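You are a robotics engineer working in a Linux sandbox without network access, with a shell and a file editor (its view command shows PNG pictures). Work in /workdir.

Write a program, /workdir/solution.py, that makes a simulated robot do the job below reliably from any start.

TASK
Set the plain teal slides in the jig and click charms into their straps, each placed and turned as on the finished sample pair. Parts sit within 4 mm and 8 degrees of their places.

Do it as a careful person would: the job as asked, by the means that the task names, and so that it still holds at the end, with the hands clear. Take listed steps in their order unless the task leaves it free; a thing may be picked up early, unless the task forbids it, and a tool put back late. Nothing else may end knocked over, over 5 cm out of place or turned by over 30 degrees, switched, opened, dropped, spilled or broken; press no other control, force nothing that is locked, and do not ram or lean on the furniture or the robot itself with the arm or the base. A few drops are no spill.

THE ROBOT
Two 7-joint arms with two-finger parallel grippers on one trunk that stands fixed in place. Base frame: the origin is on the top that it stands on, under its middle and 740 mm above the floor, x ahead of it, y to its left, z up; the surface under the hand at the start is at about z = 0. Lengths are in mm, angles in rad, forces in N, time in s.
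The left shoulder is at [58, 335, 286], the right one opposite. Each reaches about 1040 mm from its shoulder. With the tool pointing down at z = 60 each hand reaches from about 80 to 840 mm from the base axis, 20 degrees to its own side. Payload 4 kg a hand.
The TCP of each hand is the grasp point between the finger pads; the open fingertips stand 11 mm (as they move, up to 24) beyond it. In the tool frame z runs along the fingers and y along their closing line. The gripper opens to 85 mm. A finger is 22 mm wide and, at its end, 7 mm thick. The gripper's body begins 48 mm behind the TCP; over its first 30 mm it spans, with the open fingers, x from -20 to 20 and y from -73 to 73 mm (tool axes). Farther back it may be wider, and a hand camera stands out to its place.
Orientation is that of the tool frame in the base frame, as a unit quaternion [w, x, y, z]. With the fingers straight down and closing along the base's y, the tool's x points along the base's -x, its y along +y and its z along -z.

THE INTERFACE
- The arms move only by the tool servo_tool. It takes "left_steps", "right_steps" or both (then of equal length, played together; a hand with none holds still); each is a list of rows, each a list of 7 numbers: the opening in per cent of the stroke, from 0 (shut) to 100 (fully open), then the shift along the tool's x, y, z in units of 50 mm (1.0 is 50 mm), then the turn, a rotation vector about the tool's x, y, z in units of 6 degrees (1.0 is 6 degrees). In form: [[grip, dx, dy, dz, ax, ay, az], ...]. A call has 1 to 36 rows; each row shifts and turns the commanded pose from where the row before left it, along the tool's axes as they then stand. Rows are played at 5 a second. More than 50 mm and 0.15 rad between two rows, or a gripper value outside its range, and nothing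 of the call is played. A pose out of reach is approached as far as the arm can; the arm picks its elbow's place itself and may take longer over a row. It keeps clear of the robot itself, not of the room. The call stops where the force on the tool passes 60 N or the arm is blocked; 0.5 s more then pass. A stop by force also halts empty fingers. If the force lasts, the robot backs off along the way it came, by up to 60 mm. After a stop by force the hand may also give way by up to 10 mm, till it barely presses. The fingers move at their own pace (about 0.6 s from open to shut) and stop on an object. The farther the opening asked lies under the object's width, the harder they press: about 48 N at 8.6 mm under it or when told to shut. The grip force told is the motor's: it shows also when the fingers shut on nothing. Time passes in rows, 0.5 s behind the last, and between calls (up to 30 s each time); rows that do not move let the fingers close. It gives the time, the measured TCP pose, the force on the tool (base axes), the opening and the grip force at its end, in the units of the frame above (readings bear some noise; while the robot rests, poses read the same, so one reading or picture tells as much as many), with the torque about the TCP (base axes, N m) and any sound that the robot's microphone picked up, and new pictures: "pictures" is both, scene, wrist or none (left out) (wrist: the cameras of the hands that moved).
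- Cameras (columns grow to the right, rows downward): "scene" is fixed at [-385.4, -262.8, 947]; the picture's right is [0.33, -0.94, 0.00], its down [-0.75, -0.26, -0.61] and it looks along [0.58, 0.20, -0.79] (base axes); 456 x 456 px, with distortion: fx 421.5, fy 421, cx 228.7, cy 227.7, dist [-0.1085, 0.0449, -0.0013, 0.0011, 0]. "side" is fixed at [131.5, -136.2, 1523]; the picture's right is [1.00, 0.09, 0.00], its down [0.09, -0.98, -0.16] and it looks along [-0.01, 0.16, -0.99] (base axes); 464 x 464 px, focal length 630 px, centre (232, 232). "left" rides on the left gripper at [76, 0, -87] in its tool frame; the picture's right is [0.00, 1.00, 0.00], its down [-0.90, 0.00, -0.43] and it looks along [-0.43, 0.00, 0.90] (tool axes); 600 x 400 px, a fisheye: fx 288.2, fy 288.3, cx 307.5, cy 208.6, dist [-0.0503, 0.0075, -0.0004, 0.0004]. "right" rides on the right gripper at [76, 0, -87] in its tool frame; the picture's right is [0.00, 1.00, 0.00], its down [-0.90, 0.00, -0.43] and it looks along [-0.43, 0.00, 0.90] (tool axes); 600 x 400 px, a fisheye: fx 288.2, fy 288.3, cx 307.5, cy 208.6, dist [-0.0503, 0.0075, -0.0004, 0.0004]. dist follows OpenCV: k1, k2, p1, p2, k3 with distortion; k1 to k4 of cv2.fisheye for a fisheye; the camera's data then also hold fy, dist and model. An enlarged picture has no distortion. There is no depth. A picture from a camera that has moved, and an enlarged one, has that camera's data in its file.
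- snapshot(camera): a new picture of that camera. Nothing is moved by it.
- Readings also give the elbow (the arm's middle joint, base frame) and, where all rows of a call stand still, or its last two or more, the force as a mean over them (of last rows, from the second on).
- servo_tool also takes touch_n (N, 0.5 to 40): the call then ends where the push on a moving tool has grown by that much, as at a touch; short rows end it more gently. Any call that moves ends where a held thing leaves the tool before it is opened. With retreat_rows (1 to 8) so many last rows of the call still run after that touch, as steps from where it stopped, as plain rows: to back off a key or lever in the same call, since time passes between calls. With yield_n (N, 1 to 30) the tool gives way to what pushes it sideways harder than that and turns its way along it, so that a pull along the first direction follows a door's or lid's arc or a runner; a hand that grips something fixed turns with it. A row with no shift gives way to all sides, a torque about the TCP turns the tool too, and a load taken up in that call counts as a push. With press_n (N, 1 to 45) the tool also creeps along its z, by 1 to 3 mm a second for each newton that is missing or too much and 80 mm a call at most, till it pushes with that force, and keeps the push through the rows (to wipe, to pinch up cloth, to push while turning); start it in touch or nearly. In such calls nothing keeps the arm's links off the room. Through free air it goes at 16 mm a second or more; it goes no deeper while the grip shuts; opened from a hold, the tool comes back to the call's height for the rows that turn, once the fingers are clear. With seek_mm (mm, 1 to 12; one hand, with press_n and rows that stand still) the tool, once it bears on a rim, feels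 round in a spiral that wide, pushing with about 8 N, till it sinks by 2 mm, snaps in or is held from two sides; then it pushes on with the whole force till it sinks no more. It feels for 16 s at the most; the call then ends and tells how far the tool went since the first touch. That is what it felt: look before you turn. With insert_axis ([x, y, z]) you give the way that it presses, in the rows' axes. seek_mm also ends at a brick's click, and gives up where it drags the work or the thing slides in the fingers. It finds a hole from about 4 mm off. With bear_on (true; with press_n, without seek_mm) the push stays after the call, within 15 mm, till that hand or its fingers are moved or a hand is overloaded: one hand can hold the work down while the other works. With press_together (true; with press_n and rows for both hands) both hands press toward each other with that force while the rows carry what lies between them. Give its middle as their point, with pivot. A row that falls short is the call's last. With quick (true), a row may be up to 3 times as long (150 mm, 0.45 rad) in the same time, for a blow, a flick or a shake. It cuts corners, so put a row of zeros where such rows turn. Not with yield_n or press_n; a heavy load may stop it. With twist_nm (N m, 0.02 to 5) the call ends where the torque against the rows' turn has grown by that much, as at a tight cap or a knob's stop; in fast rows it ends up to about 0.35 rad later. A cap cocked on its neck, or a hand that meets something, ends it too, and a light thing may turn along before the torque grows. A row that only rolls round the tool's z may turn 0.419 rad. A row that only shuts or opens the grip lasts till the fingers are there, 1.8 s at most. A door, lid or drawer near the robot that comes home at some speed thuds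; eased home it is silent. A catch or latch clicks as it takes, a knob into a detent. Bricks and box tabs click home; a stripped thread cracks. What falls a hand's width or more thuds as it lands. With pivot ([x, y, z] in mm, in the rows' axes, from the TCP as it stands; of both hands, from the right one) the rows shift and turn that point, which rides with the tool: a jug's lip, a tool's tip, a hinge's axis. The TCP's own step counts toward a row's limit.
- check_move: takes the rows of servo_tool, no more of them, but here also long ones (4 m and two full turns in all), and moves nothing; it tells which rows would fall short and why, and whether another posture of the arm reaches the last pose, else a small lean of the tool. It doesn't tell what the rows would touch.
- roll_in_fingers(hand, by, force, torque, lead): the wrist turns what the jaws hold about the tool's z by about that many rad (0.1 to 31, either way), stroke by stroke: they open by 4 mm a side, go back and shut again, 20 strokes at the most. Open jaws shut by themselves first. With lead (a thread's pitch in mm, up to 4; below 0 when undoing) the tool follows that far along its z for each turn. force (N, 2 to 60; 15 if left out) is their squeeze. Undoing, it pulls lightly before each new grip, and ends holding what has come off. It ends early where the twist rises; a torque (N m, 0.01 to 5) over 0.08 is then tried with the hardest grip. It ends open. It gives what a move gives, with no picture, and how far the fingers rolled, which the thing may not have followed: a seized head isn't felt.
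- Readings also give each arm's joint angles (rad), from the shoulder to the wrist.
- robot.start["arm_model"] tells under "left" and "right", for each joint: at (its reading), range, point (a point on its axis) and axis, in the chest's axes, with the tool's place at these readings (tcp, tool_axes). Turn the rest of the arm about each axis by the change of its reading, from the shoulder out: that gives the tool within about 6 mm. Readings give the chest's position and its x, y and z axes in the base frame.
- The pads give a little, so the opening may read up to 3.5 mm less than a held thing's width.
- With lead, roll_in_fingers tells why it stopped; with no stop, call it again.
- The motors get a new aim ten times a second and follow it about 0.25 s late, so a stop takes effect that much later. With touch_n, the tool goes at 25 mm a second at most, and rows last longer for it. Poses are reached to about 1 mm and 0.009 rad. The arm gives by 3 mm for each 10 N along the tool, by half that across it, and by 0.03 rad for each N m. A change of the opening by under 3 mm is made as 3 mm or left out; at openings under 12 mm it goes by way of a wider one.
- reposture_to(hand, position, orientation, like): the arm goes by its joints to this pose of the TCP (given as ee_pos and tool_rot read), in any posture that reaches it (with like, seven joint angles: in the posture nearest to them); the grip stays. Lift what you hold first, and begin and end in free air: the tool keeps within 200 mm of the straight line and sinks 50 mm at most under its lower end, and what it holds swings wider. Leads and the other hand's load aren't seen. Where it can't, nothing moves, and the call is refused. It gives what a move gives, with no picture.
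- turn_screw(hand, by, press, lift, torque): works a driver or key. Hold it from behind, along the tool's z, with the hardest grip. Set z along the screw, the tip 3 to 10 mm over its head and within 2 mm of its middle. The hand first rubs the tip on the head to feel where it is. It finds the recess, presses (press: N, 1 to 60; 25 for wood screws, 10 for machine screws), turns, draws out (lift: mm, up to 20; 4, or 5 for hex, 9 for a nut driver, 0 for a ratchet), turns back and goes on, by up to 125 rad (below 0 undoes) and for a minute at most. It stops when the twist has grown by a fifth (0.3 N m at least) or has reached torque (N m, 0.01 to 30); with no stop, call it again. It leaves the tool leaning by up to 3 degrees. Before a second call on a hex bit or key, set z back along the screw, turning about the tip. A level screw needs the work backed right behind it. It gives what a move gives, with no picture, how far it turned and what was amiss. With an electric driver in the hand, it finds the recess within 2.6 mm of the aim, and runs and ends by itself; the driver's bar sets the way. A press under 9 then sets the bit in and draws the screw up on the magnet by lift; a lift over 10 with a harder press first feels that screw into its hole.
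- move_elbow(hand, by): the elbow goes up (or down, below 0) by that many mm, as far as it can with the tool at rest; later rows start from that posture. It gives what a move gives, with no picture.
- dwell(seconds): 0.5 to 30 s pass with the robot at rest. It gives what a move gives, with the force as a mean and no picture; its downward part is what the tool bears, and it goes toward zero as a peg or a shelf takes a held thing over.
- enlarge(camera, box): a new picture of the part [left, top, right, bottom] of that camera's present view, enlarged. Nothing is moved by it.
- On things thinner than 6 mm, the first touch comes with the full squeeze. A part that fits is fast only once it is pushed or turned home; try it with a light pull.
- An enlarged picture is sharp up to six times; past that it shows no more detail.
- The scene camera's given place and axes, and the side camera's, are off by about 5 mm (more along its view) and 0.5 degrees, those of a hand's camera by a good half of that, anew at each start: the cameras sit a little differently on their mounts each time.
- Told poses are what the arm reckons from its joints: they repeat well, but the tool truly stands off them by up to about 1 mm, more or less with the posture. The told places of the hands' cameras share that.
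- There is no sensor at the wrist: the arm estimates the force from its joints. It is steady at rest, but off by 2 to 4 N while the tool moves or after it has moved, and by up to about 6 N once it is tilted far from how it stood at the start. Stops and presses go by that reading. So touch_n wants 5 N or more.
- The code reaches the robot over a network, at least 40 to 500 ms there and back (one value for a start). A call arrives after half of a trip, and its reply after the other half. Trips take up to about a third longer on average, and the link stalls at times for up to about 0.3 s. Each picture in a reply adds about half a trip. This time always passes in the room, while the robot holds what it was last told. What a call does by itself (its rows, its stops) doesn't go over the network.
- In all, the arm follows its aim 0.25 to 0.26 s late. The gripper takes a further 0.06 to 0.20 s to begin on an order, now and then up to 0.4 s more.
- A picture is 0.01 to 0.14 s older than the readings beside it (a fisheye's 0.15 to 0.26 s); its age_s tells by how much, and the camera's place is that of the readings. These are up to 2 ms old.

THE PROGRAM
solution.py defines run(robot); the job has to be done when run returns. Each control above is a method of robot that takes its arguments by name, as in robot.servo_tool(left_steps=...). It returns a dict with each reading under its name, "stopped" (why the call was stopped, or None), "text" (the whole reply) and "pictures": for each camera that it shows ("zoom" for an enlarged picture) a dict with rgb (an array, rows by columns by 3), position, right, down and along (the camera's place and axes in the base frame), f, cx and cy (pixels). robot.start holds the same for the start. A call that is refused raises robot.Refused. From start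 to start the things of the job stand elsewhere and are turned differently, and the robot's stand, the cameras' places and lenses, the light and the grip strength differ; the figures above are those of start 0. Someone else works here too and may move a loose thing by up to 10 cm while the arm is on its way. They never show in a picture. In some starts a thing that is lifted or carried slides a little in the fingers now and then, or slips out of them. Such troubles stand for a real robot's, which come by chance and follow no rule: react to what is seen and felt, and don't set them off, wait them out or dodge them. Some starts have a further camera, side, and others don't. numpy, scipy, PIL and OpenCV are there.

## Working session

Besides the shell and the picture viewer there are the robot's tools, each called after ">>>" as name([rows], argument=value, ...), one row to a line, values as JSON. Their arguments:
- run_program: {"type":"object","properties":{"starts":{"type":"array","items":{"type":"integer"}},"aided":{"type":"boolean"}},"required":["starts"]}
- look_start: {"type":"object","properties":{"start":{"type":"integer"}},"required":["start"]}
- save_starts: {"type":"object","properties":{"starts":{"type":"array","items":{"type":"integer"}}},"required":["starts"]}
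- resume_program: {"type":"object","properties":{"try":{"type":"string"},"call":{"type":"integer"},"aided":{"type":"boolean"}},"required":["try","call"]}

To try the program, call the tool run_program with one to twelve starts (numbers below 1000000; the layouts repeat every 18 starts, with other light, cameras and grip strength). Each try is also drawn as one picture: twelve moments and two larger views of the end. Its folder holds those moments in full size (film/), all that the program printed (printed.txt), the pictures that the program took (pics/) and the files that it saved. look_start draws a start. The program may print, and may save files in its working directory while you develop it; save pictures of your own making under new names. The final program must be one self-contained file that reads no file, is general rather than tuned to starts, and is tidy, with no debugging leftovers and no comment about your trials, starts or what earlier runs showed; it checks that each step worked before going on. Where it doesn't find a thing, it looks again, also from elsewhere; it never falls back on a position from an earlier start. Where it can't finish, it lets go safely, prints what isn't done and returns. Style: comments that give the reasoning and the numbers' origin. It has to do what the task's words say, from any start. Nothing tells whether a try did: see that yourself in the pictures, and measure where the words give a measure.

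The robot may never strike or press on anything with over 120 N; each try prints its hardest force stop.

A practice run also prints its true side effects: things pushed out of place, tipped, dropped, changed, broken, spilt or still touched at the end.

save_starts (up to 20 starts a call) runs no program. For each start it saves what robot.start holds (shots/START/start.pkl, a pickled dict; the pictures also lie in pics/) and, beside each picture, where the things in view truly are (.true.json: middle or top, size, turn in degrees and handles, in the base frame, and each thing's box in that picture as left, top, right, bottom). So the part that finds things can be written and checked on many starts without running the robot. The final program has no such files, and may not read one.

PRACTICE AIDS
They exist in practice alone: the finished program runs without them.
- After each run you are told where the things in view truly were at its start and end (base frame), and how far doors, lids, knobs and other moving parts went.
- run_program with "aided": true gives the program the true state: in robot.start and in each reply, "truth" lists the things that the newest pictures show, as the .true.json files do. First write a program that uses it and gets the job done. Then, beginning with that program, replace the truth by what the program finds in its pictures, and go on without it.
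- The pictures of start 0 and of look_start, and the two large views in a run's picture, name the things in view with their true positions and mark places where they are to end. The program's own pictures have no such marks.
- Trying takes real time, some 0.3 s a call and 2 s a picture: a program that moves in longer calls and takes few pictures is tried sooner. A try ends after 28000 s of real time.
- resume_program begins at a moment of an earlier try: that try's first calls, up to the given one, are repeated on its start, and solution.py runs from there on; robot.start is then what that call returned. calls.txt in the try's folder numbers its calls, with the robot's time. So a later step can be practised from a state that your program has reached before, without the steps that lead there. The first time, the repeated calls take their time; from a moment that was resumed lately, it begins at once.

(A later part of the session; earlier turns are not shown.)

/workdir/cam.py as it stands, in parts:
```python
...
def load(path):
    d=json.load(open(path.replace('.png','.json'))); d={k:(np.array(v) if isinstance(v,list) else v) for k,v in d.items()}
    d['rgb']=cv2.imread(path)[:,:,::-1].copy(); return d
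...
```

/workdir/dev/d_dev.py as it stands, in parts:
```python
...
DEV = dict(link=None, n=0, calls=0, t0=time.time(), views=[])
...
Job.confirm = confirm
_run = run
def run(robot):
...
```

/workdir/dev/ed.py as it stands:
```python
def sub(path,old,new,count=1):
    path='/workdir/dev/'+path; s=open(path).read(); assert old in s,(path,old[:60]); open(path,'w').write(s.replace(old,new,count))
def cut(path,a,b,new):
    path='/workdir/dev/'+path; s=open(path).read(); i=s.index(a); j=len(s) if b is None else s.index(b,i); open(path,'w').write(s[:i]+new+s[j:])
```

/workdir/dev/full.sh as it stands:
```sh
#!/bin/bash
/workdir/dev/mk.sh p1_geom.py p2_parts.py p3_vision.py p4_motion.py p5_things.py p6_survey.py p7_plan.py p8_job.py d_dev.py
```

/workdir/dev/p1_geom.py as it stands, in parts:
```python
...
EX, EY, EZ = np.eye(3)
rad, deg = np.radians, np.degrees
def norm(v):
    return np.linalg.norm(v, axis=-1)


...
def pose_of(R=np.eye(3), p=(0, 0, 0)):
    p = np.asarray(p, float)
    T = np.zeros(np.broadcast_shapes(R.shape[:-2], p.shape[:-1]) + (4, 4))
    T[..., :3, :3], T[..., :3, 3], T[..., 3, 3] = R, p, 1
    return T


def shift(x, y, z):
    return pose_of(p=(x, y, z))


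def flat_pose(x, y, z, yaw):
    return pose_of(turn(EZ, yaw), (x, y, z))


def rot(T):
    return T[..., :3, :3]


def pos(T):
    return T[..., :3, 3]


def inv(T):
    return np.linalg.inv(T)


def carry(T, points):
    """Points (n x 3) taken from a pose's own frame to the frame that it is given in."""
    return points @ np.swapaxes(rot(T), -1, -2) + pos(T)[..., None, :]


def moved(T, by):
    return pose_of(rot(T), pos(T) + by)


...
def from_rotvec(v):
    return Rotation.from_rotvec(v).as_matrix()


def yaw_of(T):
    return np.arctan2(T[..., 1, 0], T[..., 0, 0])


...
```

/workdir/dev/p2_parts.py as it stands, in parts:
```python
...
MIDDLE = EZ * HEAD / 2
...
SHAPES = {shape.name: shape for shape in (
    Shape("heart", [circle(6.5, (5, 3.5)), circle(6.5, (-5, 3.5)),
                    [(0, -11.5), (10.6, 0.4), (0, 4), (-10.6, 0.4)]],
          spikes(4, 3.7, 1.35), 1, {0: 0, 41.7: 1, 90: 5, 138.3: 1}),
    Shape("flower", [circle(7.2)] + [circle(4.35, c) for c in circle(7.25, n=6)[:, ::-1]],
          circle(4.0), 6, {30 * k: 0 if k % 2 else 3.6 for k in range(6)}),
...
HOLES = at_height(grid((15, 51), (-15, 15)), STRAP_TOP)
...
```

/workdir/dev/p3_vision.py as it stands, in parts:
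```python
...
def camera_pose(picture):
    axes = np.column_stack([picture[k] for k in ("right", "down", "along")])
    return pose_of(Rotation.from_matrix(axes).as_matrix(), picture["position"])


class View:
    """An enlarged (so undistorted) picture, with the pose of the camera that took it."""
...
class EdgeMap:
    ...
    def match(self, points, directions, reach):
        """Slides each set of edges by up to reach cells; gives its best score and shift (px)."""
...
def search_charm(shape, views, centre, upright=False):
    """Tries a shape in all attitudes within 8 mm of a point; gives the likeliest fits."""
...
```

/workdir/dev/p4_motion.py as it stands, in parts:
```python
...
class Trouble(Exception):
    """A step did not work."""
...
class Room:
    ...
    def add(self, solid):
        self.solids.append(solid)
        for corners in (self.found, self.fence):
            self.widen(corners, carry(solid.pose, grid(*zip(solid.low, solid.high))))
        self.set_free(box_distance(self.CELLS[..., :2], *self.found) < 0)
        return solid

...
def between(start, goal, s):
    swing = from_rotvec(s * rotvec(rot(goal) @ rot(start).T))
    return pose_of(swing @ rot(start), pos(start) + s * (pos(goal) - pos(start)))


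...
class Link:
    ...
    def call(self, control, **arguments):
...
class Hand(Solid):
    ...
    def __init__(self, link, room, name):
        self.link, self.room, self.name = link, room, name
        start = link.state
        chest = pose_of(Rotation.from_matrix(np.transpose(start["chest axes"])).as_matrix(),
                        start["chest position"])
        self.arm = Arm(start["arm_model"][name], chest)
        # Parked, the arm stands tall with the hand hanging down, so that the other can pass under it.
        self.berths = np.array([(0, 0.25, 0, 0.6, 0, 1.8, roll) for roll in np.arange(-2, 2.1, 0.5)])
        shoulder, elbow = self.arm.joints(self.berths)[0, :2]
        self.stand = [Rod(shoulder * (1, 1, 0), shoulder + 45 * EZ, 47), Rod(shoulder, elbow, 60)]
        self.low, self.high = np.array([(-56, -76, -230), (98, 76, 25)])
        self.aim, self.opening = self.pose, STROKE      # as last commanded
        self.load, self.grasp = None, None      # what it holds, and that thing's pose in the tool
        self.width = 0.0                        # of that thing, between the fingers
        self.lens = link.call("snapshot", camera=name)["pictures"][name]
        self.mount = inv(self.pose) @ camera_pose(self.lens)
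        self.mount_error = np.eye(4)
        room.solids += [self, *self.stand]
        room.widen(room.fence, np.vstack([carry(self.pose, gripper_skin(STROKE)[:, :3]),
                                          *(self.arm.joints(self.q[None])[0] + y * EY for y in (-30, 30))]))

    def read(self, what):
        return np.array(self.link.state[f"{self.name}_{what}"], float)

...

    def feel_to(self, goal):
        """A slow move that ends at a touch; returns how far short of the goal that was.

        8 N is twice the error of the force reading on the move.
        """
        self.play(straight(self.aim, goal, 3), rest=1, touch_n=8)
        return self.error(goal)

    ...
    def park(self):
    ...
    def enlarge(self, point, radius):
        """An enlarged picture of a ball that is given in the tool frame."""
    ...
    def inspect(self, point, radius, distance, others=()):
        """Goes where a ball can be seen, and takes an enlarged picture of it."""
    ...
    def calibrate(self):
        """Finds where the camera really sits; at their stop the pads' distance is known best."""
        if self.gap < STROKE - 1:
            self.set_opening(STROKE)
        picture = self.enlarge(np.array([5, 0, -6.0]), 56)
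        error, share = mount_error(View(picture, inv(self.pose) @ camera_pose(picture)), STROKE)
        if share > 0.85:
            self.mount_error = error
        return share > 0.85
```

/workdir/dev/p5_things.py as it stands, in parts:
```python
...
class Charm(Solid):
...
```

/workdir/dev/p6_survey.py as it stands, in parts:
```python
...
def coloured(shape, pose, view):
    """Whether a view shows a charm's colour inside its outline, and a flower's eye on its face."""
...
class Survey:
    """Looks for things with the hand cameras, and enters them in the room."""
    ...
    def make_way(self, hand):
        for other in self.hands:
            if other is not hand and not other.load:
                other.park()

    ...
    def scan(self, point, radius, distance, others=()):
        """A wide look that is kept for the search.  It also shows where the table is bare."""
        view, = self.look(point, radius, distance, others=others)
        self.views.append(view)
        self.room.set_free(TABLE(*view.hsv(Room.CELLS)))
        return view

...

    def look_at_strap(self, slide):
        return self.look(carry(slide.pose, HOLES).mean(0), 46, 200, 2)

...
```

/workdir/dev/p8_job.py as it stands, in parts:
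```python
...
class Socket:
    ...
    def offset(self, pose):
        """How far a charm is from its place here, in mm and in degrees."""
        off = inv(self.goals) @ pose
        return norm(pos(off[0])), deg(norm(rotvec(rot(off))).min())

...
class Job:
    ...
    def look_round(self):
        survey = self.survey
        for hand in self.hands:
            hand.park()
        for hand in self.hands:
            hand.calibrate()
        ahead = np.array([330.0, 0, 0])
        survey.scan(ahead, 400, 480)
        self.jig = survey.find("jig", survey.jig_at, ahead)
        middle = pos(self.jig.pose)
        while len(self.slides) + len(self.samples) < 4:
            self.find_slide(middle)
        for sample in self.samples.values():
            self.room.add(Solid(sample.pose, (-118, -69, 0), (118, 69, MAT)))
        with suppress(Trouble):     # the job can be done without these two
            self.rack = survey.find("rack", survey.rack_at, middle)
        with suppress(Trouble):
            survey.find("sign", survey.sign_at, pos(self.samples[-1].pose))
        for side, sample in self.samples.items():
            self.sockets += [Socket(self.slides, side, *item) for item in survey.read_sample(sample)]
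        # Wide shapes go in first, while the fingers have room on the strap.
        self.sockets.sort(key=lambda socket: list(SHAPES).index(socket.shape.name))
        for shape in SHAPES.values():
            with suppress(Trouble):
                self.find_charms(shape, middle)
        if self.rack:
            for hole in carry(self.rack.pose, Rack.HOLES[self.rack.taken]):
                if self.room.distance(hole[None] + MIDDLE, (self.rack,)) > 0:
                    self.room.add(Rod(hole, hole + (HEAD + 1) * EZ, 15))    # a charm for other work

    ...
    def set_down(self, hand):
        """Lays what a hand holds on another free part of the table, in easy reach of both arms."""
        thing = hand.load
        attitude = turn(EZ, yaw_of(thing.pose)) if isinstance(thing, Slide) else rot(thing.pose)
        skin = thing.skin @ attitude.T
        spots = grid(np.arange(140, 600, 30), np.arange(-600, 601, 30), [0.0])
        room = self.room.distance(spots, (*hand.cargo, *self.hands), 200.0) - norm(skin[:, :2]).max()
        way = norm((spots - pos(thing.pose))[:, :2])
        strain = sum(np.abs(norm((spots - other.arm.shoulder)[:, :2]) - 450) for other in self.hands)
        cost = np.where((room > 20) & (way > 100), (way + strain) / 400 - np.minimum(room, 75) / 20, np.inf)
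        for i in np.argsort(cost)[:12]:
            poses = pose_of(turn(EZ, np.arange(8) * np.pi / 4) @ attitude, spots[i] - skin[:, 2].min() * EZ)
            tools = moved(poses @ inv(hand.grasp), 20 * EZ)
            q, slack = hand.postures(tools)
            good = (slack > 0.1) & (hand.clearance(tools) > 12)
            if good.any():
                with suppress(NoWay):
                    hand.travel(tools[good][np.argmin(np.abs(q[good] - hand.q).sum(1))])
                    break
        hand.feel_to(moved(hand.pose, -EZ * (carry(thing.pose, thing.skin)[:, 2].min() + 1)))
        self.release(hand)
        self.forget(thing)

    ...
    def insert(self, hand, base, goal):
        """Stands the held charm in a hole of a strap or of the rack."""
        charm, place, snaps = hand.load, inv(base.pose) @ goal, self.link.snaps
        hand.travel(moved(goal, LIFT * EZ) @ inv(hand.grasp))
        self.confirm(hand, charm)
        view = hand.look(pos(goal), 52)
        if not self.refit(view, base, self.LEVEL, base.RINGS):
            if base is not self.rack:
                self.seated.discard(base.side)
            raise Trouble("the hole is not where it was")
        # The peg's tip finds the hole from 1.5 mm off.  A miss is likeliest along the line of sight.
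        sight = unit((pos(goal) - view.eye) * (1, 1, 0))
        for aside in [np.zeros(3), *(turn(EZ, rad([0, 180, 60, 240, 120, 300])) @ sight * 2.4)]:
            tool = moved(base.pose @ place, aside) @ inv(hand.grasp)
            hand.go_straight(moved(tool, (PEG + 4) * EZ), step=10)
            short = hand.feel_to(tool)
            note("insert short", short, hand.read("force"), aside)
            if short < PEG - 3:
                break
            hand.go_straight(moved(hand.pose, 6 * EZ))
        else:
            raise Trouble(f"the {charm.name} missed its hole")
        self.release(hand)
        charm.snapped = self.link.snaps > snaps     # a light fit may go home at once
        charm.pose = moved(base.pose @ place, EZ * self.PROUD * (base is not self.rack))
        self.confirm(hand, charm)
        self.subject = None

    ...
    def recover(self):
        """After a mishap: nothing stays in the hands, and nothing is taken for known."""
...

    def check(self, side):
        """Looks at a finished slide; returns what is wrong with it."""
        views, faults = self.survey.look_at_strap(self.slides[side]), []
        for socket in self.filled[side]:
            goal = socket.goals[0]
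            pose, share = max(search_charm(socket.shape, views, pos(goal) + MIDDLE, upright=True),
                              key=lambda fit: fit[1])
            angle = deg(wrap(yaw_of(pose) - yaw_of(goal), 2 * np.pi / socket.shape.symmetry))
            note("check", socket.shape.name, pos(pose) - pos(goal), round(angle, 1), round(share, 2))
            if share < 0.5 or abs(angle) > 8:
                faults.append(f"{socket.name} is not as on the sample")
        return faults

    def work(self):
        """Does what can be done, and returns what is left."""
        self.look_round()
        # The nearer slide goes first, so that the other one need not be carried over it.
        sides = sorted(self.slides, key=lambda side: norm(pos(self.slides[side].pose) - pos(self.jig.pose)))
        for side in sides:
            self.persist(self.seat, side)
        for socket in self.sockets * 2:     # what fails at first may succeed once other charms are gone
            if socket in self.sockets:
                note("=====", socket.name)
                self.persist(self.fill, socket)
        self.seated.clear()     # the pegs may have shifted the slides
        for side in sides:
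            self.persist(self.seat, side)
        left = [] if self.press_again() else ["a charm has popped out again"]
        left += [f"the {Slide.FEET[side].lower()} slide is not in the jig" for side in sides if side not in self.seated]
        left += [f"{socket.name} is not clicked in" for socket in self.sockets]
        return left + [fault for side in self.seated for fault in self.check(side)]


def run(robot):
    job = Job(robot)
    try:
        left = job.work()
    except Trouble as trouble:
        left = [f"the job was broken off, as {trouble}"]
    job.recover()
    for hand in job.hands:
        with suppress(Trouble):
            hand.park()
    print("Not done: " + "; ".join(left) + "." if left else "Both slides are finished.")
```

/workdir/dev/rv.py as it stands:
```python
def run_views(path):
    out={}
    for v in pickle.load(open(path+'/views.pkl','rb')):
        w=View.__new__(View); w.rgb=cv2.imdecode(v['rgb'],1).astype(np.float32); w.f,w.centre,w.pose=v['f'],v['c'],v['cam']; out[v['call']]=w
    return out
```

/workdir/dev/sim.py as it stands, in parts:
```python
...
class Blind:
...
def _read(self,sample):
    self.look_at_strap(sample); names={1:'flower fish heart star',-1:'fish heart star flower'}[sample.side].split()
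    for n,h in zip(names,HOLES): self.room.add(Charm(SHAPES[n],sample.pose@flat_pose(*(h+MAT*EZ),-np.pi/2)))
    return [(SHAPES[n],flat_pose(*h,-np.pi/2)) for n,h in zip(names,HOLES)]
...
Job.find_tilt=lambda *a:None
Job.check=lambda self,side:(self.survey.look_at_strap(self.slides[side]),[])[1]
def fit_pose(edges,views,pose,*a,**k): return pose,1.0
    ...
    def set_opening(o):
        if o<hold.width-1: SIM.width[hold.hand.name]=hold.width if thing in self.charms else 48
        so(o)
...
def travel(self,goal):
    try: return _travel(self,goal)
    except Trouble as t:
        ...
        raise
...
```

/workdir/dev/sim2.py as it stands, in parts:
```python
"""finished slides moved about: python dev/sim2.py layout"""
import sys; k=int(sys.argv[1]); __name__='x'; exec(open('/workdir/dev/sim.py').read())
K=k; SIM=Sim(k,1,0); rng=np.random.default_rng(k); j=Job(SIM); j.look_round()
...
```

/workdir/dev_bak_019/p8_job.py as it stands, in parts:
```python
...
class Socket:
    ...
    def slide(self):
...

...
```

```bash
cd /workdir && cat runs/03[01]_*/printed.txt | grep -E "[0-9] sample " | awk '{print $6}' | sort -n | awk '{a[NR]=$1} END {for(i=1;i<=20;i++) printf a[i]" "; print "n="NR, "median", a[int(NR/2)]}'; ls runs/031_start27/pics | grep zoom | head -5; ls runs/031_start27/pics | wc -l; head -20 runs/031_start27/calls.txt; cat runs/031_start27/pics/001_left.json; head -30 runs/031_start27/printed.txt | cut -c1-150
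```

```text
0.59 0.6 0.63 0.65 0.65 0.65 0.66 0.66 0.67 0.67 0.68 0.69 0.69 0.69 0.69 0.7 0.71 0.71 0.71 0.71 n=168 median 0.92
008_zoom.json
008_zoom.png
009_zoom.json
009_zoom.png
014_zoom.json
182
1 0.1 s snapshot
2 0.3 s snapshot
3 0.5 s check_move
4 3.7 s servo_tool
5 3.9 s check_move
6 6.8 s servo_tool
7 6.9 s enlarge
8 7.8 s enlarge
9 8.7 s check_move
10 11.7 s servo_tool
11 13.5 s move_elbow
12 13.6 s enlarge
13 14.6 s check_move
14 15.8 s servo_tool
15 15.9 s enlarge
16 18.6 s check_move
17 21.8 s servo_tool
18 22.0 s check_move
19 25.2 s servo_tool
20 25.3 s enlarge
{"position": [370.2, 110.0, 344.1], "right": [-0.0004, 1.0, 0.0002], "down": [0.9023, 0.0003, 0.431], "along": [0.431, 0.0003, -0.9023], "f": 288.2, "cx": 307.5, "cy": 208.6, "fy": 288.3, "dist": [-0.0503, 0.0075, -0.0004, 0.0004], "model": "fisheye", "age_s": 0.187}  12    14 inspect right [330.   0.   0.] 400
  15    16 inspect right [312.  48.   9.] 196
  15    16 flat [310.3  47.1   0. ] -0.2 [0.89, 0.57, 0.28, 0.26]
  20    25 inspect left [284. 432.  30.] 141
  20    25 flat [273.2 443.2  -0. ] 25.5 [0.75, 0.38, 0.31, 0.28]
  20    25 flat [273.2 443.2  -0. ] 25.5 [0.75, 0.38, 0.31, 0.28]
  20    25 refit left slide [-0. -0. -0.] [ 0.  0. -0.] 0.75 269 [ 1.4 -2.4]
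  20    25 slide 1 False [273.2 443.2  -0. ] 25.48 [ 0.  -0.  57.3]
  23    28 inspect left [272. 232.  30.] 141
  23    28 flat [272.8 238.5  -0. ] 173.6 [0.79, 0.4, 0.31, 0.27]
  23    28 flat [272.8 238.4  -0. ] 173.4 [0.78, 0.44, 0.3, 0.3]
  23    28 refit right slide [-0. -0. -0.] [-0. -0. -0.] 0.78 269 [ 1.4 -2.4]
  23    28 slide -1 False [272.8 238.4  -0. ] 173.38 [-0.   0.  57.3]
  26    35 inspect left [572. 100.  30.] 141
  26    35 flat [577.3  97.6  -0. ] -0.3 [0.51, 0.35, 0.34, 0.25]
  26    35 slide 1 True [577.3  97.6  -0. ] -0.3 [-0.  -0.  57.3]
  29    37 inspect left [576.  -8.  30.] 141
  29    37 flat [574.5  -9.    0. ] -0.3 [0.5, 0.35, 0.34, 0.33]
  29    37 slide -1 True [574.5  -9.    0. ] -0.25 [-0.   0.  57.3]
  32    44 inspect left [ 316. -156.   14.] 164
  32    44 flat [ 315.  -159.3   -0. ] -179.9 [0.89, 0.89, 0.17, 0.16]
  37    55 inspect right [ 580. -172.   68.] 140
  37    55 sign [ 580. -176.    0.] 0.0 0.7421091
  43    62 sample flower charm 0.63 [590.6  83.3  62. ] 149.0
  43    62 sample fish charm 0.6 [590.1 114.1  63.2] -88.3
  43    62 sample heart charm 0.67 [627.7  83.3  61.4] -90.1
  43    62 sample star charm 0.76 [627.4 113.6  62. ] -162.3
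  49    72 sample fish charm 0.97 [590.6 -23.2  63.2] -90.6
  49    72 sample heart charm 0.93 [590.9   6.6  63.4] -90.6
  49    72 sample star charm 0.9 [627.3 -23.5  62.7] -18.2
```

```bash
cd /workdir && cat > /tmp/e.py <<'EOF'
exec(open('/workdir/dev/ed.py').read())
sub('p4_motion.py','''    def feel_to(self, goal):''','''    def feel_to(self, goal, force=8):''')
sub('p4_motion.py','rest=1, touch_n=8)','rest=1, touch_n=force)')
sub('p4_motion.py','''        self.mount_error = np.eye(4)
''','''        self.mount_error, self.mount_fit = np.eye(4), 0.6   # a poorer fit could be chance
''')
cut('p4_motion.py','''        """Finds where the camera really sits''',None,'''        """Finds where the camera really sits; True if that is beyond doubt.

        The pads' distance is known best when they are at their stop.
        """
        if self.gap < STROKE - 1:
            self.set_opening(STROKE)
        picture = self.enlarge(np.array([5, 0, -6.0]), 56)
        error, share = mount_error(View(picture, inv(self.pose) @ camera_pose(picture)), STROKE)
        if share > self.mount_fit:
            self.mount_error, self.mount_fit = error, share
        return share > 0.85
''')
sub('p8_job.py','''        for hand in self.hands:
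            hand.calibrate()
        ahead = np.array([330.0, 0, 0])
        survey.scan(ahead, 400, 480)
''','''        ahead = np.array([330.0, 0, 0])     # the middle of what both hands can reach
        for hand in self.hands:
            if not hand.calibrate():    # the pads may stand out better against the table
                with suppress(Trouble):
                    survey.make_way(hand)
                    hand.inspect(ahead, 200, 450)
                    hand.calibrate()
        with suppress(Trouble):
            survey.scan(ahead, 400, 480)
''')
sub('p8_job.py','''            note("insert short", short, hand.read("force"), aside)
''','''            if PEG - 3 < short < PEG - 0.5:     # the tip is in, and its taper rubs on the rim
                note("insert rubs", short)
                short = hand.feel_to(tool, force=14)
            note("insert short", short, hand.read("force"), aside)
''')
sub('p8_job.py','''        strain = sum(np.abs(norm((spots - other.arm.shoulder)[:, :2]) - 450) for other in self.hands)
''','''        off_reach = [np.abs(norm((spots - other.arm.shoulder)[:, :2]) - 450) for other in self.hands]
        strain = (3, 0.5) @ np.sort(off_reach, 0)      # one arm at least has to have it easy
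''')
cut('p6_survey.py','    def look_at_strap(self, slide):',None,'''    def read_strap(self, pose):
        """The charms in the holes of a slide with that pose; if one is unclear, from elsewhere."""
        holes, views = carry(pose, HOLES + MIDDLE), []
        for _ in range(3):
            views += self.look(holes.mean(0), 46, 200, 2, views)
            pair, charms = views[-2:], []
            for hole in holes:
                fits = [(share, Charm(shape, fit)) for shape in SHAPES.values()
                        for fit, share in search_charm(shape, pair, hole, upright=True)
                        if share > 0.55 and all(coloured(shape, fit, view) for view in pair)]
                note("strap", [(round(float(share), 2), charm.shape.name) for share, charm in fits])
                if fits:
                    charms.append(max(fits, key=lambda fit: fit[0])[1])
            if len(charms) == len(HOLES):
                return charms
        raise Trouble("the charms on a strap can't be made out")

    def read_sample(self, sample):
        """For each hole: the charm's shape, and its pose on the slide."""
        charms = self.read_strap(moved(sample.pose, MAT * EZ))
        # The row of its charms tells the slide's turn better than its outline does.
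        places = np.array([pos(self.room.add(charm).pose) for charm in charms])
        (xx, xy), (yx, yy) = (HOLES - HOLES.mean(0)).T[:2] @ places[:, :2]
        yaw = np.arctan2(xy - yx, xx + yy)
        note("sample", [(c.shape.name, round(float(deg(yaw_of(c.pose) - yaw)), 1)) for c in charms], deg(yaw))
        return [(charm.shape, flat_pose(*hole, yaw_of(charm.pose) - yaw))
                for charm, hole in zip(charms, HOLES)]
''')
cut('p8_job.py','    def check(self, side):','    def work(self):','''    def check(self, side):
        """Compares a finished slide with its sample, by the job's 4 mm and 8 degrees."""
        if len(self.filled[side]) < len(HOLES):
            return
        charms = self.survey.read_strap(self.slides[side].pose)
        for socket in self.filled[side]:
            # Two views tell height only to about 2.5 mm; the click has vouched for that.
            poses = [flat_pose(*pos(charm.pose)[:2], pos(socket.goals)[0, 2], yaw_of(charm.pose))
                     for charm in charms if charm.shape is socket.shape]
            note("check", socket.shape.name, np.array([socket.offset(pose) for pose in poses]))
            if not any(distance < 4 and angle < 8 for distance, angle in map(socket.offset, poses)):
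                yield f"{socket.name} is not as on the sample"

''')
cut('p8_job.py','def run(robot):',None,'''def run(robot):
    job, left = Job(robot), ["the job was broken off"]
    try:
        left = job.work()
    except Trouble as trouble:
        left = [f"the job was broken off, as {trouble}"]
    finally:
        job.recover()
        for hand in job.hands:
            hand.park()
        print("Not done: " + "; ".join(left) + "." if left else "Both slides are finished.")
''')
sub('d_dev.py','_run = run','''_mount_error = mount_error
def mount_error(view, gap):
    r = _mount_error(view, gap); note('calibrate', pos(r[0]), r[1]); return r
_run = run''')
s=open('/workdir/dev/sim.py').read()
s=s.replace("self.look_at_strap(sample);","self.look(carry(sample.pose,HOLES).mean(0),46,200,2);").replace("(self.survey.look_at_strap(self.slides[side]),[])[1]","(self.survey.look(carry(self.slides[side].pose,HOLES).mean(0),46,200,2),[])[1]")
open('/workdir/dev/sim.py','w').write(s)
EOF
python /tmp/e.py && cat > dev/d_drop.py <<'EOF'


# ---- dev only: forced drops, to exercise the recovery
LIMIT = 3200
DROP = dict(n=0, rng=None, slide=0)
def let_fall(job, hand, pose, label):
    thing = hand.load
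    try: hand.travel(pose @ inv(hand.grasp))
    except NoWay: note('no way to drop', label); return
    note('@@@ DROP', thing, label, pos(pose))
    hand.set_opening(hand.gap + (12 if isinstance(thing, Charm) else 30))
    hand.load = None
    job.link.call('dwell', seconds=1.0)
    raise Trouble('forced drop')
def rng_of(job):
    if DROP['rng'] is None:
        DROP['rng'] = np.random.default_rng(int(abs(job.hands[0].lens['f']) * 1000 + abs(job.hands[0].lens['rgb'].sum())) % 2 ** 31)
    return DROP['rng']
_insert = Job.insert
def insert(self, hand, base, goal):
    rng = rng_of(self)
    if base is not self.rack:
        DROP['n'] += 1
        if DROP['n'] in (3, 6, 9):
            sample = self.samples[base.side].pose
            spots = dict(heel=base.pose @ shift(-75, 0, 0), waist=base.pose @ shift(-35, 15, 0), behind=base.pose @ shift(-18, 0, 0),
                         toe=base.pose @ shift(88, 0, 0), strap=base.pose @ shift(33, 0, 0), gap=self.jig.pose @ shift(-40, 0, 9),
                         gap2=self.jig.pose @ shift(30, 0, 9), outer=base.pose @ shift(-40, 52 * base.side, 0), sample=sample @ shift(-60, 0, 9),
                         rack=self.rack.pose @ shift(-25, 0, 0))
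            label = list(spots)[rng.integers(len(spots))]
            p = pos(spots[label]) + np.r_[rng.normal(size=2) * 3, 0]; p[2] = 100
            let_fall(self, hand, pose_of(from_rotvec(rng.normal(size=3) * 0.12) @ rot(goal), p), label)
    return _insert(self, hand, base, goal)
Job.insert = insert
_pick_up = Job.pick_up
def pick_up(self, hold, thing):
    place = _pick_up(self, hold, thing); rng = rng_of(self)
    if isinstance(thing, Slide) and len(hold.places) > 1:
        DROP['slide'] += 1
        if DROP['slide'] <= 2 and rng.random() < 0.5:
            p = between(place, hold.places[1], rng.uniform(0.55, 0.95))
            let_fall(self, hold.hand, moved(p, (75 - pos(p)[2]) * EZ), 'slide')
    return place
Job.pick_up = pick_up
_look_again = Job.look_again
def look_again(self):
    r = _look_again(self)
    for t in DEV.get('truth', []):
        if ('charm' in t['name'] or 'plain' in t['name']) and 'rack' not in t['name'] and np.hypot(*(np.array(t['centre'][:2]) - r[:2])) < 130 and abs(t['centre'][2] - 70) > 1.5:
            note('    truth', t['name'], t['centre'], t.get('yaw'), t.get('tilt'))
    return r
Job.look_again = look_again
EOF
cat > /tmp/t8.py <<'EOF'
import sys,pickle
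exec(open('/workdir/dev/h.py').read()); exec(open('/workdir/dev/rv.py').read())
for p in 'p5_things p6_survey'.split(): exec(compile(open(f'/workdir/dev/{p}.py').read(),p,'exec'))
import re,glob,time
def note(*a): print('   ',*a)
for d in sys.argv[1:]:
    V=run_views(d); L=open(d+'/printed.txt').read().split('\n'); raw={v['call']:v for v in pickle.load(open(d+'/views.pkl','rb')) if v['e'] is None}
    calls=sorted({int(l.split()[0]) for l in L if re.match(r' *\d+ +\d+ (sample|check) ',l)})
    for c in calls:
        ks=[k for k in sorted(V) if k<=c][-2:]; s=Survey.__new__(Survey); n=[0]
        def look(*a):
            n[0]+=1
            if n[0]>1: raise Trouble('again')
            return [V[k] for k in ks]
        s.look=look; pt=raw[ks[0]]['pose']; pose=shift(*(pt-HOLES.mean(0)+ (MAT*EZ if c<200 else 0)))
        print(d,c)
        try: s.read_strap(pose)
        except Trouble as t: print('   !!!!',t)
EOF
time python /tmp/t8.py runs/031_start27 runs/031_start48 runs/031_start44 runs/031_start29
```

```text
runs/031_start27 43
    strap [(0.62, 'flower'), (0.65, 'flower')]
    strap [(0.66, 'fish')]
    strap [(0.68, 'heart')]
    strap [(0.75, 'star'), (0.76, 'star')]
runs/031_start27 49
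    strap [(0.97, 'fish'), (0.61, 'fish')]
    strap [(0.91, 'heart')]
    strap [(0.88, 'star'), (0.89, 'star')]
    strap [(0.85, 'flower'), (0.86, 'flower')]
runs/031_start27 452
    strap [(0.95, 'flower'), (0.96, 'flower')]
    strap [(0.96, 'fish')]
    strap [(0.99, 'heart')]
    strap [(0.94, 'star'), (0.96, 'star')]
runs/031_start27 458
    strap [(0.9, 'fish')]
    strap [(0.87, 'heart')]
    strap [(0.87, 'star'), (0.85, 'star')]
    strap [(0.87, 'flower'), (0.89, 'flower')]
runs/031_start48 40
    strap [(0.82, 'flower'), (0.84, 'flower')]
    strap [(0.91, 'fish')]
    strap [(0.89, 'heart')]
    strap [(0.97, 'star'), (0.98, 'star')]
runs/031_start48 46
    strap [(0.74, 'fish')]
    strap [(0.73, 'heart')]
    strap [(0.67, 'star'), (0.69, 'star')]
    strap [(0.71, 'flower'), (0.7, 'flower')]
runs/031_start48 560
    strap [(0.73, 'flower'), (0.74, 'flower')]
    strap [(0.83, 'fish')]
    strap [(0.81, 'heart')]
    strap [(0.76, 'star'), (0.77, 'star')]
runs/031_start48 566
    strap [(0.67, 'fish')]
    strap [(0.61, 'heart')]
    strap [(0.7, 'star'), (0.7, 'star')]
    strap [(0.67, 'flower'), (0.67, 'flower')]
runs/031_start44 52
    strap [(0.93, 'flower'), (0.92, 'flower')]
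    strap [(0.93, 'fish')]
    strap [(0.93, 'heart')]
    strap [(0.94, 'star'), (0.93, 'star')]
runs/031_start44 58
    strap [(0.79, 'fish')]
    strap [(0.75, 'heart')]
    strap [(0.72, 'star'), (0.72, 'star')]
    strap [(0.75, 'flower'), (0.75, 'flower')]
runs/031_start44 485
    strap [(0.67, 'flower'), (0.67, 'flower')]
    strap [(0.66, 'fish')]
    strap [(0.61, 'heart')]
    strap [(0.71, 'star'), (0.71, 'star')]
runs/031_start44 491
    strap [(0.98, 'fish')]
    strap [(0.97, 'heart')]
    strap [(0.98, 'star'), (0.99, 'star')]
    strap [(0.95, 'flower'), (0.95, 'flower')]
runs/031_start29 49
    strap [(0.83, 'fish')]
    strap [(0.88, 'heart')]
    strap [(0.91, 'star'), (0.91, 'star')]
    strap [(0.85, 'flower'), (0.85, 'flower')]
runs/031_start29 55
    strap [(0.95, 'flower'), (0.94, 'flower')]
    strap [(0.92, 'fish')]
    strap [(0.96, 'heart')]
    strap [(0.98, 'star'), (0.98, 'star')]
runs/031_start29 625
    strap [(0.97, 'flower'), (0.97, 'flower')]
    strap [(0.97, 'fish'), (0.58, 'fish')]
    strap [(0.95, 'heart')]
    strap [(0.97, 'star'), (0.97, 'star')]
runs/031_start29 631
    strap [(0.64, 'fish')]
    strap [(0.64, 'heart')]
    strap [(0.7, 'star'), (0.7, 'star')]
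    strap [(0.66, 'flower'), (0.66, 'flower')]
real	0m40.954s
user	0m39.959s
sys	0m1.115s
```

```bash
cd /workdir && cat > /tmp/e.py <<'EOF'
exec(open('/workdir/dev/ed.py').read())
cut('p6_survey.py','    def read_strap(self, pose):','    def read_sample(','''    def read_strap(self, pose):
        """The charms in the holes of a slide with that pose; if one is unclear, from elsewhere."""
        def likeliest(hole, pair):
            return max(((share * all(coloured(shape, fit, view) for view in pair), Charm(shape, fit))
                        for shape in SHAPES.values()
                        for fit, share in search_charm(shape, pair, hole, upright=True)),
                       key=lambda option: option[0])

        holes, views, best, most = carry(pose, HOLES + MIDDLE), [], None, 0.55
        for _ in range(3):
            with suppress(Trouble):
                views += self.look(holes.mean(0), 46, 200, 2, views)
                shares, charms = zip(*(likeliest(hole, views[-2:]) for hole in holes))
                note("strap", np.array(shares) * 100, *charms)
                if min(shares) > most:
                    best, most = charms, min(shares)
            if most > 0.7:      # a fish that faces the wrong way can match 0.6 of its edges
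                break
        if best is None:
            raise Trouble("the charms on a strap can't be made out")
        return best

''')
EOF
python /tmp/e.py && python /tmp/t8.py runs/031_start48 | cut -c1-60 && dev/mk.sh p1_geom.py p2_parts.py p3_vision.py p4_motion.py p5_things.py p6_survey.py p7_plan.py p8_job.py d_dev.py d_drop.py && python -c "import ast;ast.parse(open('solution.py').read())" && timeout 500 python dev/sim.py 11 2 0.01 | grep -v "^   \|NOWAY" | tail -5
```

```text
runs/031_start48 40
    strap [83.59 91.04 88.97 97.52] <__main__.Charm object a
runs/031_start48 46
    strap [74.17 72.76 68.94 71.1 ] <__main__.Charm object a
runs/031_start48 560
    strap [74.1  82.76 80.97 77.12] <__main__.Charm object a
runs/031_start48 566
    strap [67.15 60.87 70.5  67.19] <__main__.Charm object a
 436   809 press 28 [-0.  0. -3.] [0. 0. 0.] 1
 440   815 misfit right slide [-1.2  0.   0. ] 0.0 abs [ 308. -108.    9.] [310. -55.   0.]
 442   818 misfit left slide [-1.2  0.   0. ] 0.0 abs [308.  -2.   9.] [310. -55.   0.]
Both slides are finished.
#### layout 11 seed 2: clock 835 calls 452 cpu 88 {'check': 37, 'servo': 739, 'look': 38, 'elbow': 21}
```

>>> run_program(starts=[50,51,52,53,54,55,56,57,58,61,63,64], aided=true)

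```text
start 50: the program ran to its end; ended at 1076 s after 598 calls; force stops 0; side effects: none; picture: runs/033_start50/film.png
truly, at the start (base frame, mm): plain teal left-foot slide middle [258.0, 350.0, 30.0], turned 45.0 degrees; plain teal right-foot slide middle [249.0, 135.0, 30.0], turned -82.0 degrees; star charm middle [123.0, -259.0, 9.0], turned -46.0 degrees; heart charm middle [504.0, -257.0, 8.0], turned -115.0 degrees; fish charm middle [395.0, -189.0, 7.0], turned 159.0 degrees; flower charm middle [69.0, -64.0, 9.0], turned 20.0 degrees; flower charm middle [193.0, -360.0, 9.0], turned 5.0 degrees; star charm middle [380.0, -357.0, 9.0], turned 162.0 degrees; heart charm middle [124.0, -119.0, 11.0], turned -119.0 degrees; fish charm middle [315.0, -194.0, 9.0], turned -27.0 degrees; finished left-foot sample middle [575.0, -2.0, 38.0], turned -90.0 degrees; finished right-foot sample middle [575.0, -108.0, 38.0], turned -90.0 degrees; sandal strap middle [485.0, -620.0, 35.0], turned -95.0 degrees; left-foot massage sole middle [315.0, -545.0, 15.0], turned -92.0 degrees; cloud charm middle [415.0, -286.0, 15.0], turned -150.0 degrees; sample sign middle [584.0, -275.0, 46.0], turned -90.0 degrees
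truly, at the end (base frame, mm): plain teal left-foot slide middle [309.0, -3.0, 39.0], turned -91.0 degrees; plain teal right-foot slide middle [310.0, -109.0, 39.0], turned -90.0 degrees; star charm middle [360.0, 12.0, 70.0], turned -19.0 degrees; heart charm middle [323.0, -95.0, 70.0], turned -90.0 degrees; fish charm middle [251.0, -55.0, 18.0], turned -154.0 degrees; flower charm middle [274.0, -63.0, 17.0], turned 166.0 degrees; flower charm middle [360.0, -95.0, 70.0], turned 150.0 degrees; star charm middle [360.0, -125.0, 70.0], turned -162.0 degrees; heart charm middle [359.0, -18.0, 70.0], turned -89.0 degrees; fish charm middle [324.0, -124.0, 70.0], turned -90.0 degrees
om round the fish charm.
 548  1012 ===== the flower charm on the left slide
 551  1016 inspect left [271.3 -59.9  15.8] 240
Setback: the fingers find no room round the flower charm.
 554  1019 inspect left [271.3 -59.9  15.8] 240
Setback: the fingers find no room round the flower charm.
 557  1023 inspect left [271.3 -59.9  15.8] 240
Setback: the fingers find no room round the flower charm.
 560  1027 inspect left [271.3 -59.9  15.8] 240
Setback: the fingers find no room round the flower charm.
 563  1031 inspect left [271.3 -59.9  15.8] 240
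Setback: the fingers find no room round the flower charm.
 566  1035 inspect left [271.3 -59.9  15.8] 240
Setback: the fingers find no room round the flower charm.
 566  1035 ===== the fish charm on the left slide
 569  1038 inspect left [250.8 -55.   19.2] 240
Setback: the fingers find no room round the fish charm.
 572  1042 inspect left [250.8 -55.   19.2] 240
Setback: the fingers find no room round the fish charm.
 575  1045 inspect left [250.8 -55.   19.2] 240
Setback: the fingers find no room round the fish charm.
 578  1048 inspect left [250.8 -55.   19.2] 240
Setback: the fingers find no room round the fish charm.
 581  1052 inspect left [250.8 -55.   19.2] 240
Setback: the fingers find no room round the fish charm.
 584  1055 inspect left [250.8 -55.   19.2] 240
Setback: the fingers find no room round the fish charm.
 587  1058 inspect left [ 309.2 -109.    37. ] 135
 587  1058 refit right slide [ 0.7 -0.5 -0. ] [-0.   0.  -0.2] 0.93 470 [0 0]
 587  1058 refit Jig [ 1.4  0.9 -0. ] [-0.  -0.  -0.1] 0.92 369 [0 0]
 587  1058 misfit right slide [-0.1 -1.8  0. ] 0.1 abs [ 309.9 -109.4    9. ] [310.9 -54.6  -0. ]
 587  1058     truth plain teal right-foot slide [310.0, -109.0, 39.0] -90.0 0
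 590  1062 inspect left [308.7  -1.9  37. ] 135
 590  1062 refit left slide [ 0.3 -0.9 -0. ] [-0.  -0.   0.2] 0.88 371 [0 0]
 590  1062 refit Jig [-0.5 -0.7  0. ] [ 0.  -0.  -0.1] 0.92 364 [0 0]
 590  1062 misfit left slide [-0.1 -0.5  0. ] -0.52 abs [309.   -2.9   9. ] [310.4 -55.4  -0. ]
 590  1062     truth plain teal left-foot slide [309.0, -3.0, 39.0] -91.0 0
 596  1068 strap [98.5 94.2 97.8 97.5] fish charm heart charm star charm flower charm
 596  1068 check heart [[0.6 0.4]]
 596  1068 check flower [[0.6 0.3]]
 596  1068 check star [[0.4 0.2]]
 596  1068 check fish [[0.3 0. ]]
Not done: the flower charm on the left slide is not clicked in; the fish charm on the left slide is not clicked in.
 598  1076 real 2167 cpu 231

start 51: the program ran to its end; ended at 1461 s after 858 calls; force stops 0; side effects: none; picture: runs/033_start51/film.png
truly, at the start (base frame, mm): plain teal left-foot slide middle [322.0, 397.0, 30.0], turned -50.0 degrees; plain teal right-foot slide middle [205.0, 213.0, 30.0], turned -94.0 degrees; star charm middle [113.0, -45.0, 9.0], turned 145.0 degrees; heart charm middle [240.0, -334.0, 8.0], turned 49.0 degrees; fish charm middle [6.0, -100.0, 7.0], turned 73.0 degrees; flower charm middle [84.0, -100.0, 9.0], turned -50.0 degrees; flower charm middle [84.0, 58.0, 9.0], turned 151.0 degrees; star charm middle [63.0, -247.0, 9.0], turned -37.0 degrees; heart charm middle [226.0, -308.0, 11.0], turned 175.0 degrees; fish charm middle [444.0, -201.0, 7.0], turned 78.0 degrees; sample sign middle [534.0, -225.0, 46.0], turned -90.0 degrees; finished right-foot sample middle [525.0, -58.0, 38.0], turned -90.0 degrees; cloud charm middle [365.0, -236.0, 15.0], turned -150.0 degrees; leaf charm middle [315.0, -185.0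, 15.0], turned -75.0 degrees; finished left-foot sample middle [525.0, 48.0, 38.0], turned -90.0 degrees; charm rack middle [265.0, -210.0, 7.0], turned -90.0 degrees
truly, at the end (base frame, mm): plain teal left-foot slide middle [258.0, 46.0, 40.0], turned -90.0 degrees; plain teal right-foot slide middle [260.0, -58.0, 39.0], turned -88.0 degrees; star charm middle [308.0, 61.0, 70.0], turned 127.0 degrees; heart charm middle [309.0, 33.0, 70.0], turned -90.0 degrees; fish charm middle [275.0, -72.0, 70.0], turned -89.0 degrees; flower charm middle [273.0, 32.0, 70.0], turned 30.0 degrees; flower charm middle [213.0, -5.0, 17.0], turned 148.0 degrees; star charm middle [311.0, -70.0, 70.0], turned -16.0 degrees; heart charm middle [273.0, -43.0, 70.0], turned -88.0 degrees; fish charm middle [480.0, 66.0, 34.0], turned 66.0 degrees
, 39.0, 72.0] 35.0 6
 816  1390     truth flower charm [213.0, -5.0, 17.0] 148.0 42
 819  1393 inspect left [268.  56.  30.] 141
 819  1393 flat [268.2  50.2   9. ] 7.0 [0.61, 0.38, 0.31, 0.27]
 819  1393 flat [268.2  51.4   9. ] 5.8 [0.84, 0.35, 0.3, 0.26]
 819  1393 refit left slide [0. 0. 0.] [ 0. -0. -0.] 0.85 423 [0 0]
 819  1393 refit left slide [-0.1  2.1  1.8] [2.1 0.  0.7] 0.91 423 [0 0]
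 819  1393 refit left slide [-6.   0.9 -9.5] [1.2 5.3 0.7] 0.9 423 [0 0]
 819  1393 refit left slide [ 1.9  3.4 -6.7] [ 3.2 -2.4  0. ] 0.83 423 [0 0]
 819  1393 refit left slide [-1.9  4.4 -3.3] [4.9 1.7 0.4] 0.84 423 [2.8 0. ]
 819  1393 refit left slide [ 0.9 -2.1 -3.4] [-2.2 -1.1  0.7] 0.97 423 [0 0]
 819  1393 refit left slide [ -6.4   4.8 -12.5] [5.1 5.8 0.5] 0.88 423 [2.8 0. ]
 819  1393 refit left slide [ 0.6  2.5 -7.3] [ 3.4 -1.2  0.1] 0.77 423 [ 1.4 -2.4]
 819  1393 refit left slide [ -5.6  -3.1 -10.8] [-2.9  4.8  1. ] 0.97 423 [0 0]
 819  1393 refit left slide [ 2.7 -0.1 -8.4] [-0.6 -3.4  0.4] 0.83 423 [0 0]
 819  1393 slide 1 True [268.4  57.7  11.6] 6.49 [-0.2 -5.7 57. ]
 819  1393 take left slide right -0.28 lean 2.0 width 70
 825  1408 refit left slide [3.2 0.3 0. ] [ 0.1 -0.  -0.3] 0.94 335 [0 0]
 828  1415   > servo_tool None ['heard: pop']
 829  1416   > servo_tool None ['heard: snap']
 829  1416 shut 2.15 67.9 38.0
 833  1419 refit left slide [ 1.6 -1.6  0.1] [ 0.2 -0.5  1.8] 0.52 66 [ 1.4 -2.4]
 835  1424 seat short 4.4
 841  1432 inspect right [258.3  47.9  37. ] 135
 841  1432 refit left slide [-4.1 -0.1 -0. ] [-0.   0.  -0.1] 0.9 423 [0 0]
 841  1432 refit Jig [ 0.1 -1.  -0. ] [ 0.  -0.   0.2] 0.92 362 [0 0]
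 841  1432 misfit left slide [-4.   0.9  0. ] -0.33 abs [254.2  47.8   9. ] [259.3  -6.1  -0. ]
 841  1432     truth plain teal left-foot slide [254.0, 48.0, 41.0] -91.0 2
 841  1432 take left slide right -0.27 lean 13.0 width 70
 845  1440 refit left slide [-1.7  0.5  2.2] [-0.7  1.6  0.1] 0.92 303 [0 0]
 849  1447 shut 0.23 67.2 37.6
 856  1456 inspect right [258.2  46.9  37. ] 135
 856  1456 refit left slide [-0.5 -0.4 -0. ] [-0.   0.   0.5] 0.95 423 [0 0]
 856  1456 refit Jig [-0.1  0.5 -0. ] [ 0.  -0.  -0.2] 0.8 377 [0 0]
 856  1456 misfit left slide [-0.6 -0.9  0. ] 0.73 abs [257.6  46.5   9. ] [259.2  -5.6  -0. ]
 856  1456     truth plain teal left-foot slide [258.0, 46.0, 40.0] -90.0 1
Not done: the flower charm on the right slide is not clicked in; the fish charm on the left slide is not clicked in.
 858  1461 real 2919 cpu 407

start 52: the program ran to its end; ended at 1370 s after 811 calls; force stops 0; side effects: none; picture: runs/033_start52/film.png
truly, at the start (base frame, mm): plain teal left-foot slide middle [361.0, 299.0, 30.0], turned 76.0 degrees; plain teal right-foot slide middle [271.0, 132.0, 30.0], turned -69.0 degrees; star charm middle [347.0, -408.0, 9.0], turned 131.0 degrees; heart charm middle [55.0, -197.0, 8.0], turned -139.0 degrees; fish charm middle [431.0, 102.0, 7.0], turned -84.0 degrees; flower charm middle [167.0, -16.0, 9.0], turned -78.0 degrees; flower charm middle [117.0, -118.0, 9.0], turned -74.0 degrees; star charm middle [438.0, -181.0, 9.0], turned -128.0 degrees; heart charm middle [487.0, -244.0, 11.0], turned 156.0 degrees; fish charm middle [416.0, -358.0, 7.0], turned 159.0 degrees; finished left-foot sample middle [575.0, -2.0, 38.0], turned -90.0 degrees; cloud charm middle [415.0, -286.0, 15.0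], turned -150.0 degrees; sample sign middle [584.0, -275.0, 46.0], turned -90.0 degrees; leaf charm middle [365.0, -235.0, 15.0], turned -75.0 degrees; charm rack middle [315.0, -260.0, 7.0], turned -90.0 degrees; finished right-foot sample middle [575.0, -108.0, 38.0], turned -90.0 degrees
truly, at the end (base frame, mm): plain teal left-foot slide middle [310.0, -1.0, 39.0], turned -90.0 degrees; plain teal right-foot slide middle [311.0, -109.0, 39.0], turned -89.0 degrees; star charm middle [362.0, -124.0, 70.0], turned -89.0 degrees; heart charm middle [359.0, -16.0, 70.0], turned -90.0 degrees; fish charm middle [324.0, 14.0, 70.0], turned -92.0 degrees; flower charm middle [361.0, -94.0, 70.0], turned -89.0 degrees; flower charm middle [366.0, -116.0, 35.0], turned -125.0 degrees; star charm middle [360.0, 14.0, 70.0], turned 53.0 degrees; heart charm middle [324.0, -95.0, 70.0], turned -90.0 degrees; fish charm middle [325.0, -124.0, 70.0], turned -91.0 degrees
  > servo_tool None ['heard: snap']
 698  1200 press 20 [ 0.7 -0.1 -1.7] [-3.9  5.3 20.5] 1
 699  1202 ===== the flower charm on the left slide
 703  1206 inspect left [309.7 -56.   -0. ] 170
 703  1206     truth plain teal left-foot slide [310.0, -1.0, 39.0] -90.0 0
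 703  1206     truth plain teal right-foot slide [311.0, -109.0, 39.0] -89.0 0
 703  1206     truth flower charm [366.0, -116.0, 35.0] -125.0 179
 706  1209 inspect left [400   0   0] 200
 709  1212 inspect left [110   0   0] 200
 715  1222 inspect right [ 400 -300    0] 200
 718  1225 inspect right [ 110 -300    0] 200
 724  1231 charm flower [ 442. -160.   12.] 0.0
 729  1242 inspect left [400 300   0] 200
 736  1250 charm flower [442. -48.  12.] 0.0
 739  1257 inspect left [690   0   0] 200
 742  1262 inspect left [110 300   0] 200
 747  1269 inspect right [ 690 -300    0] 200
 752  1276 inspect left [690 300   0] 200
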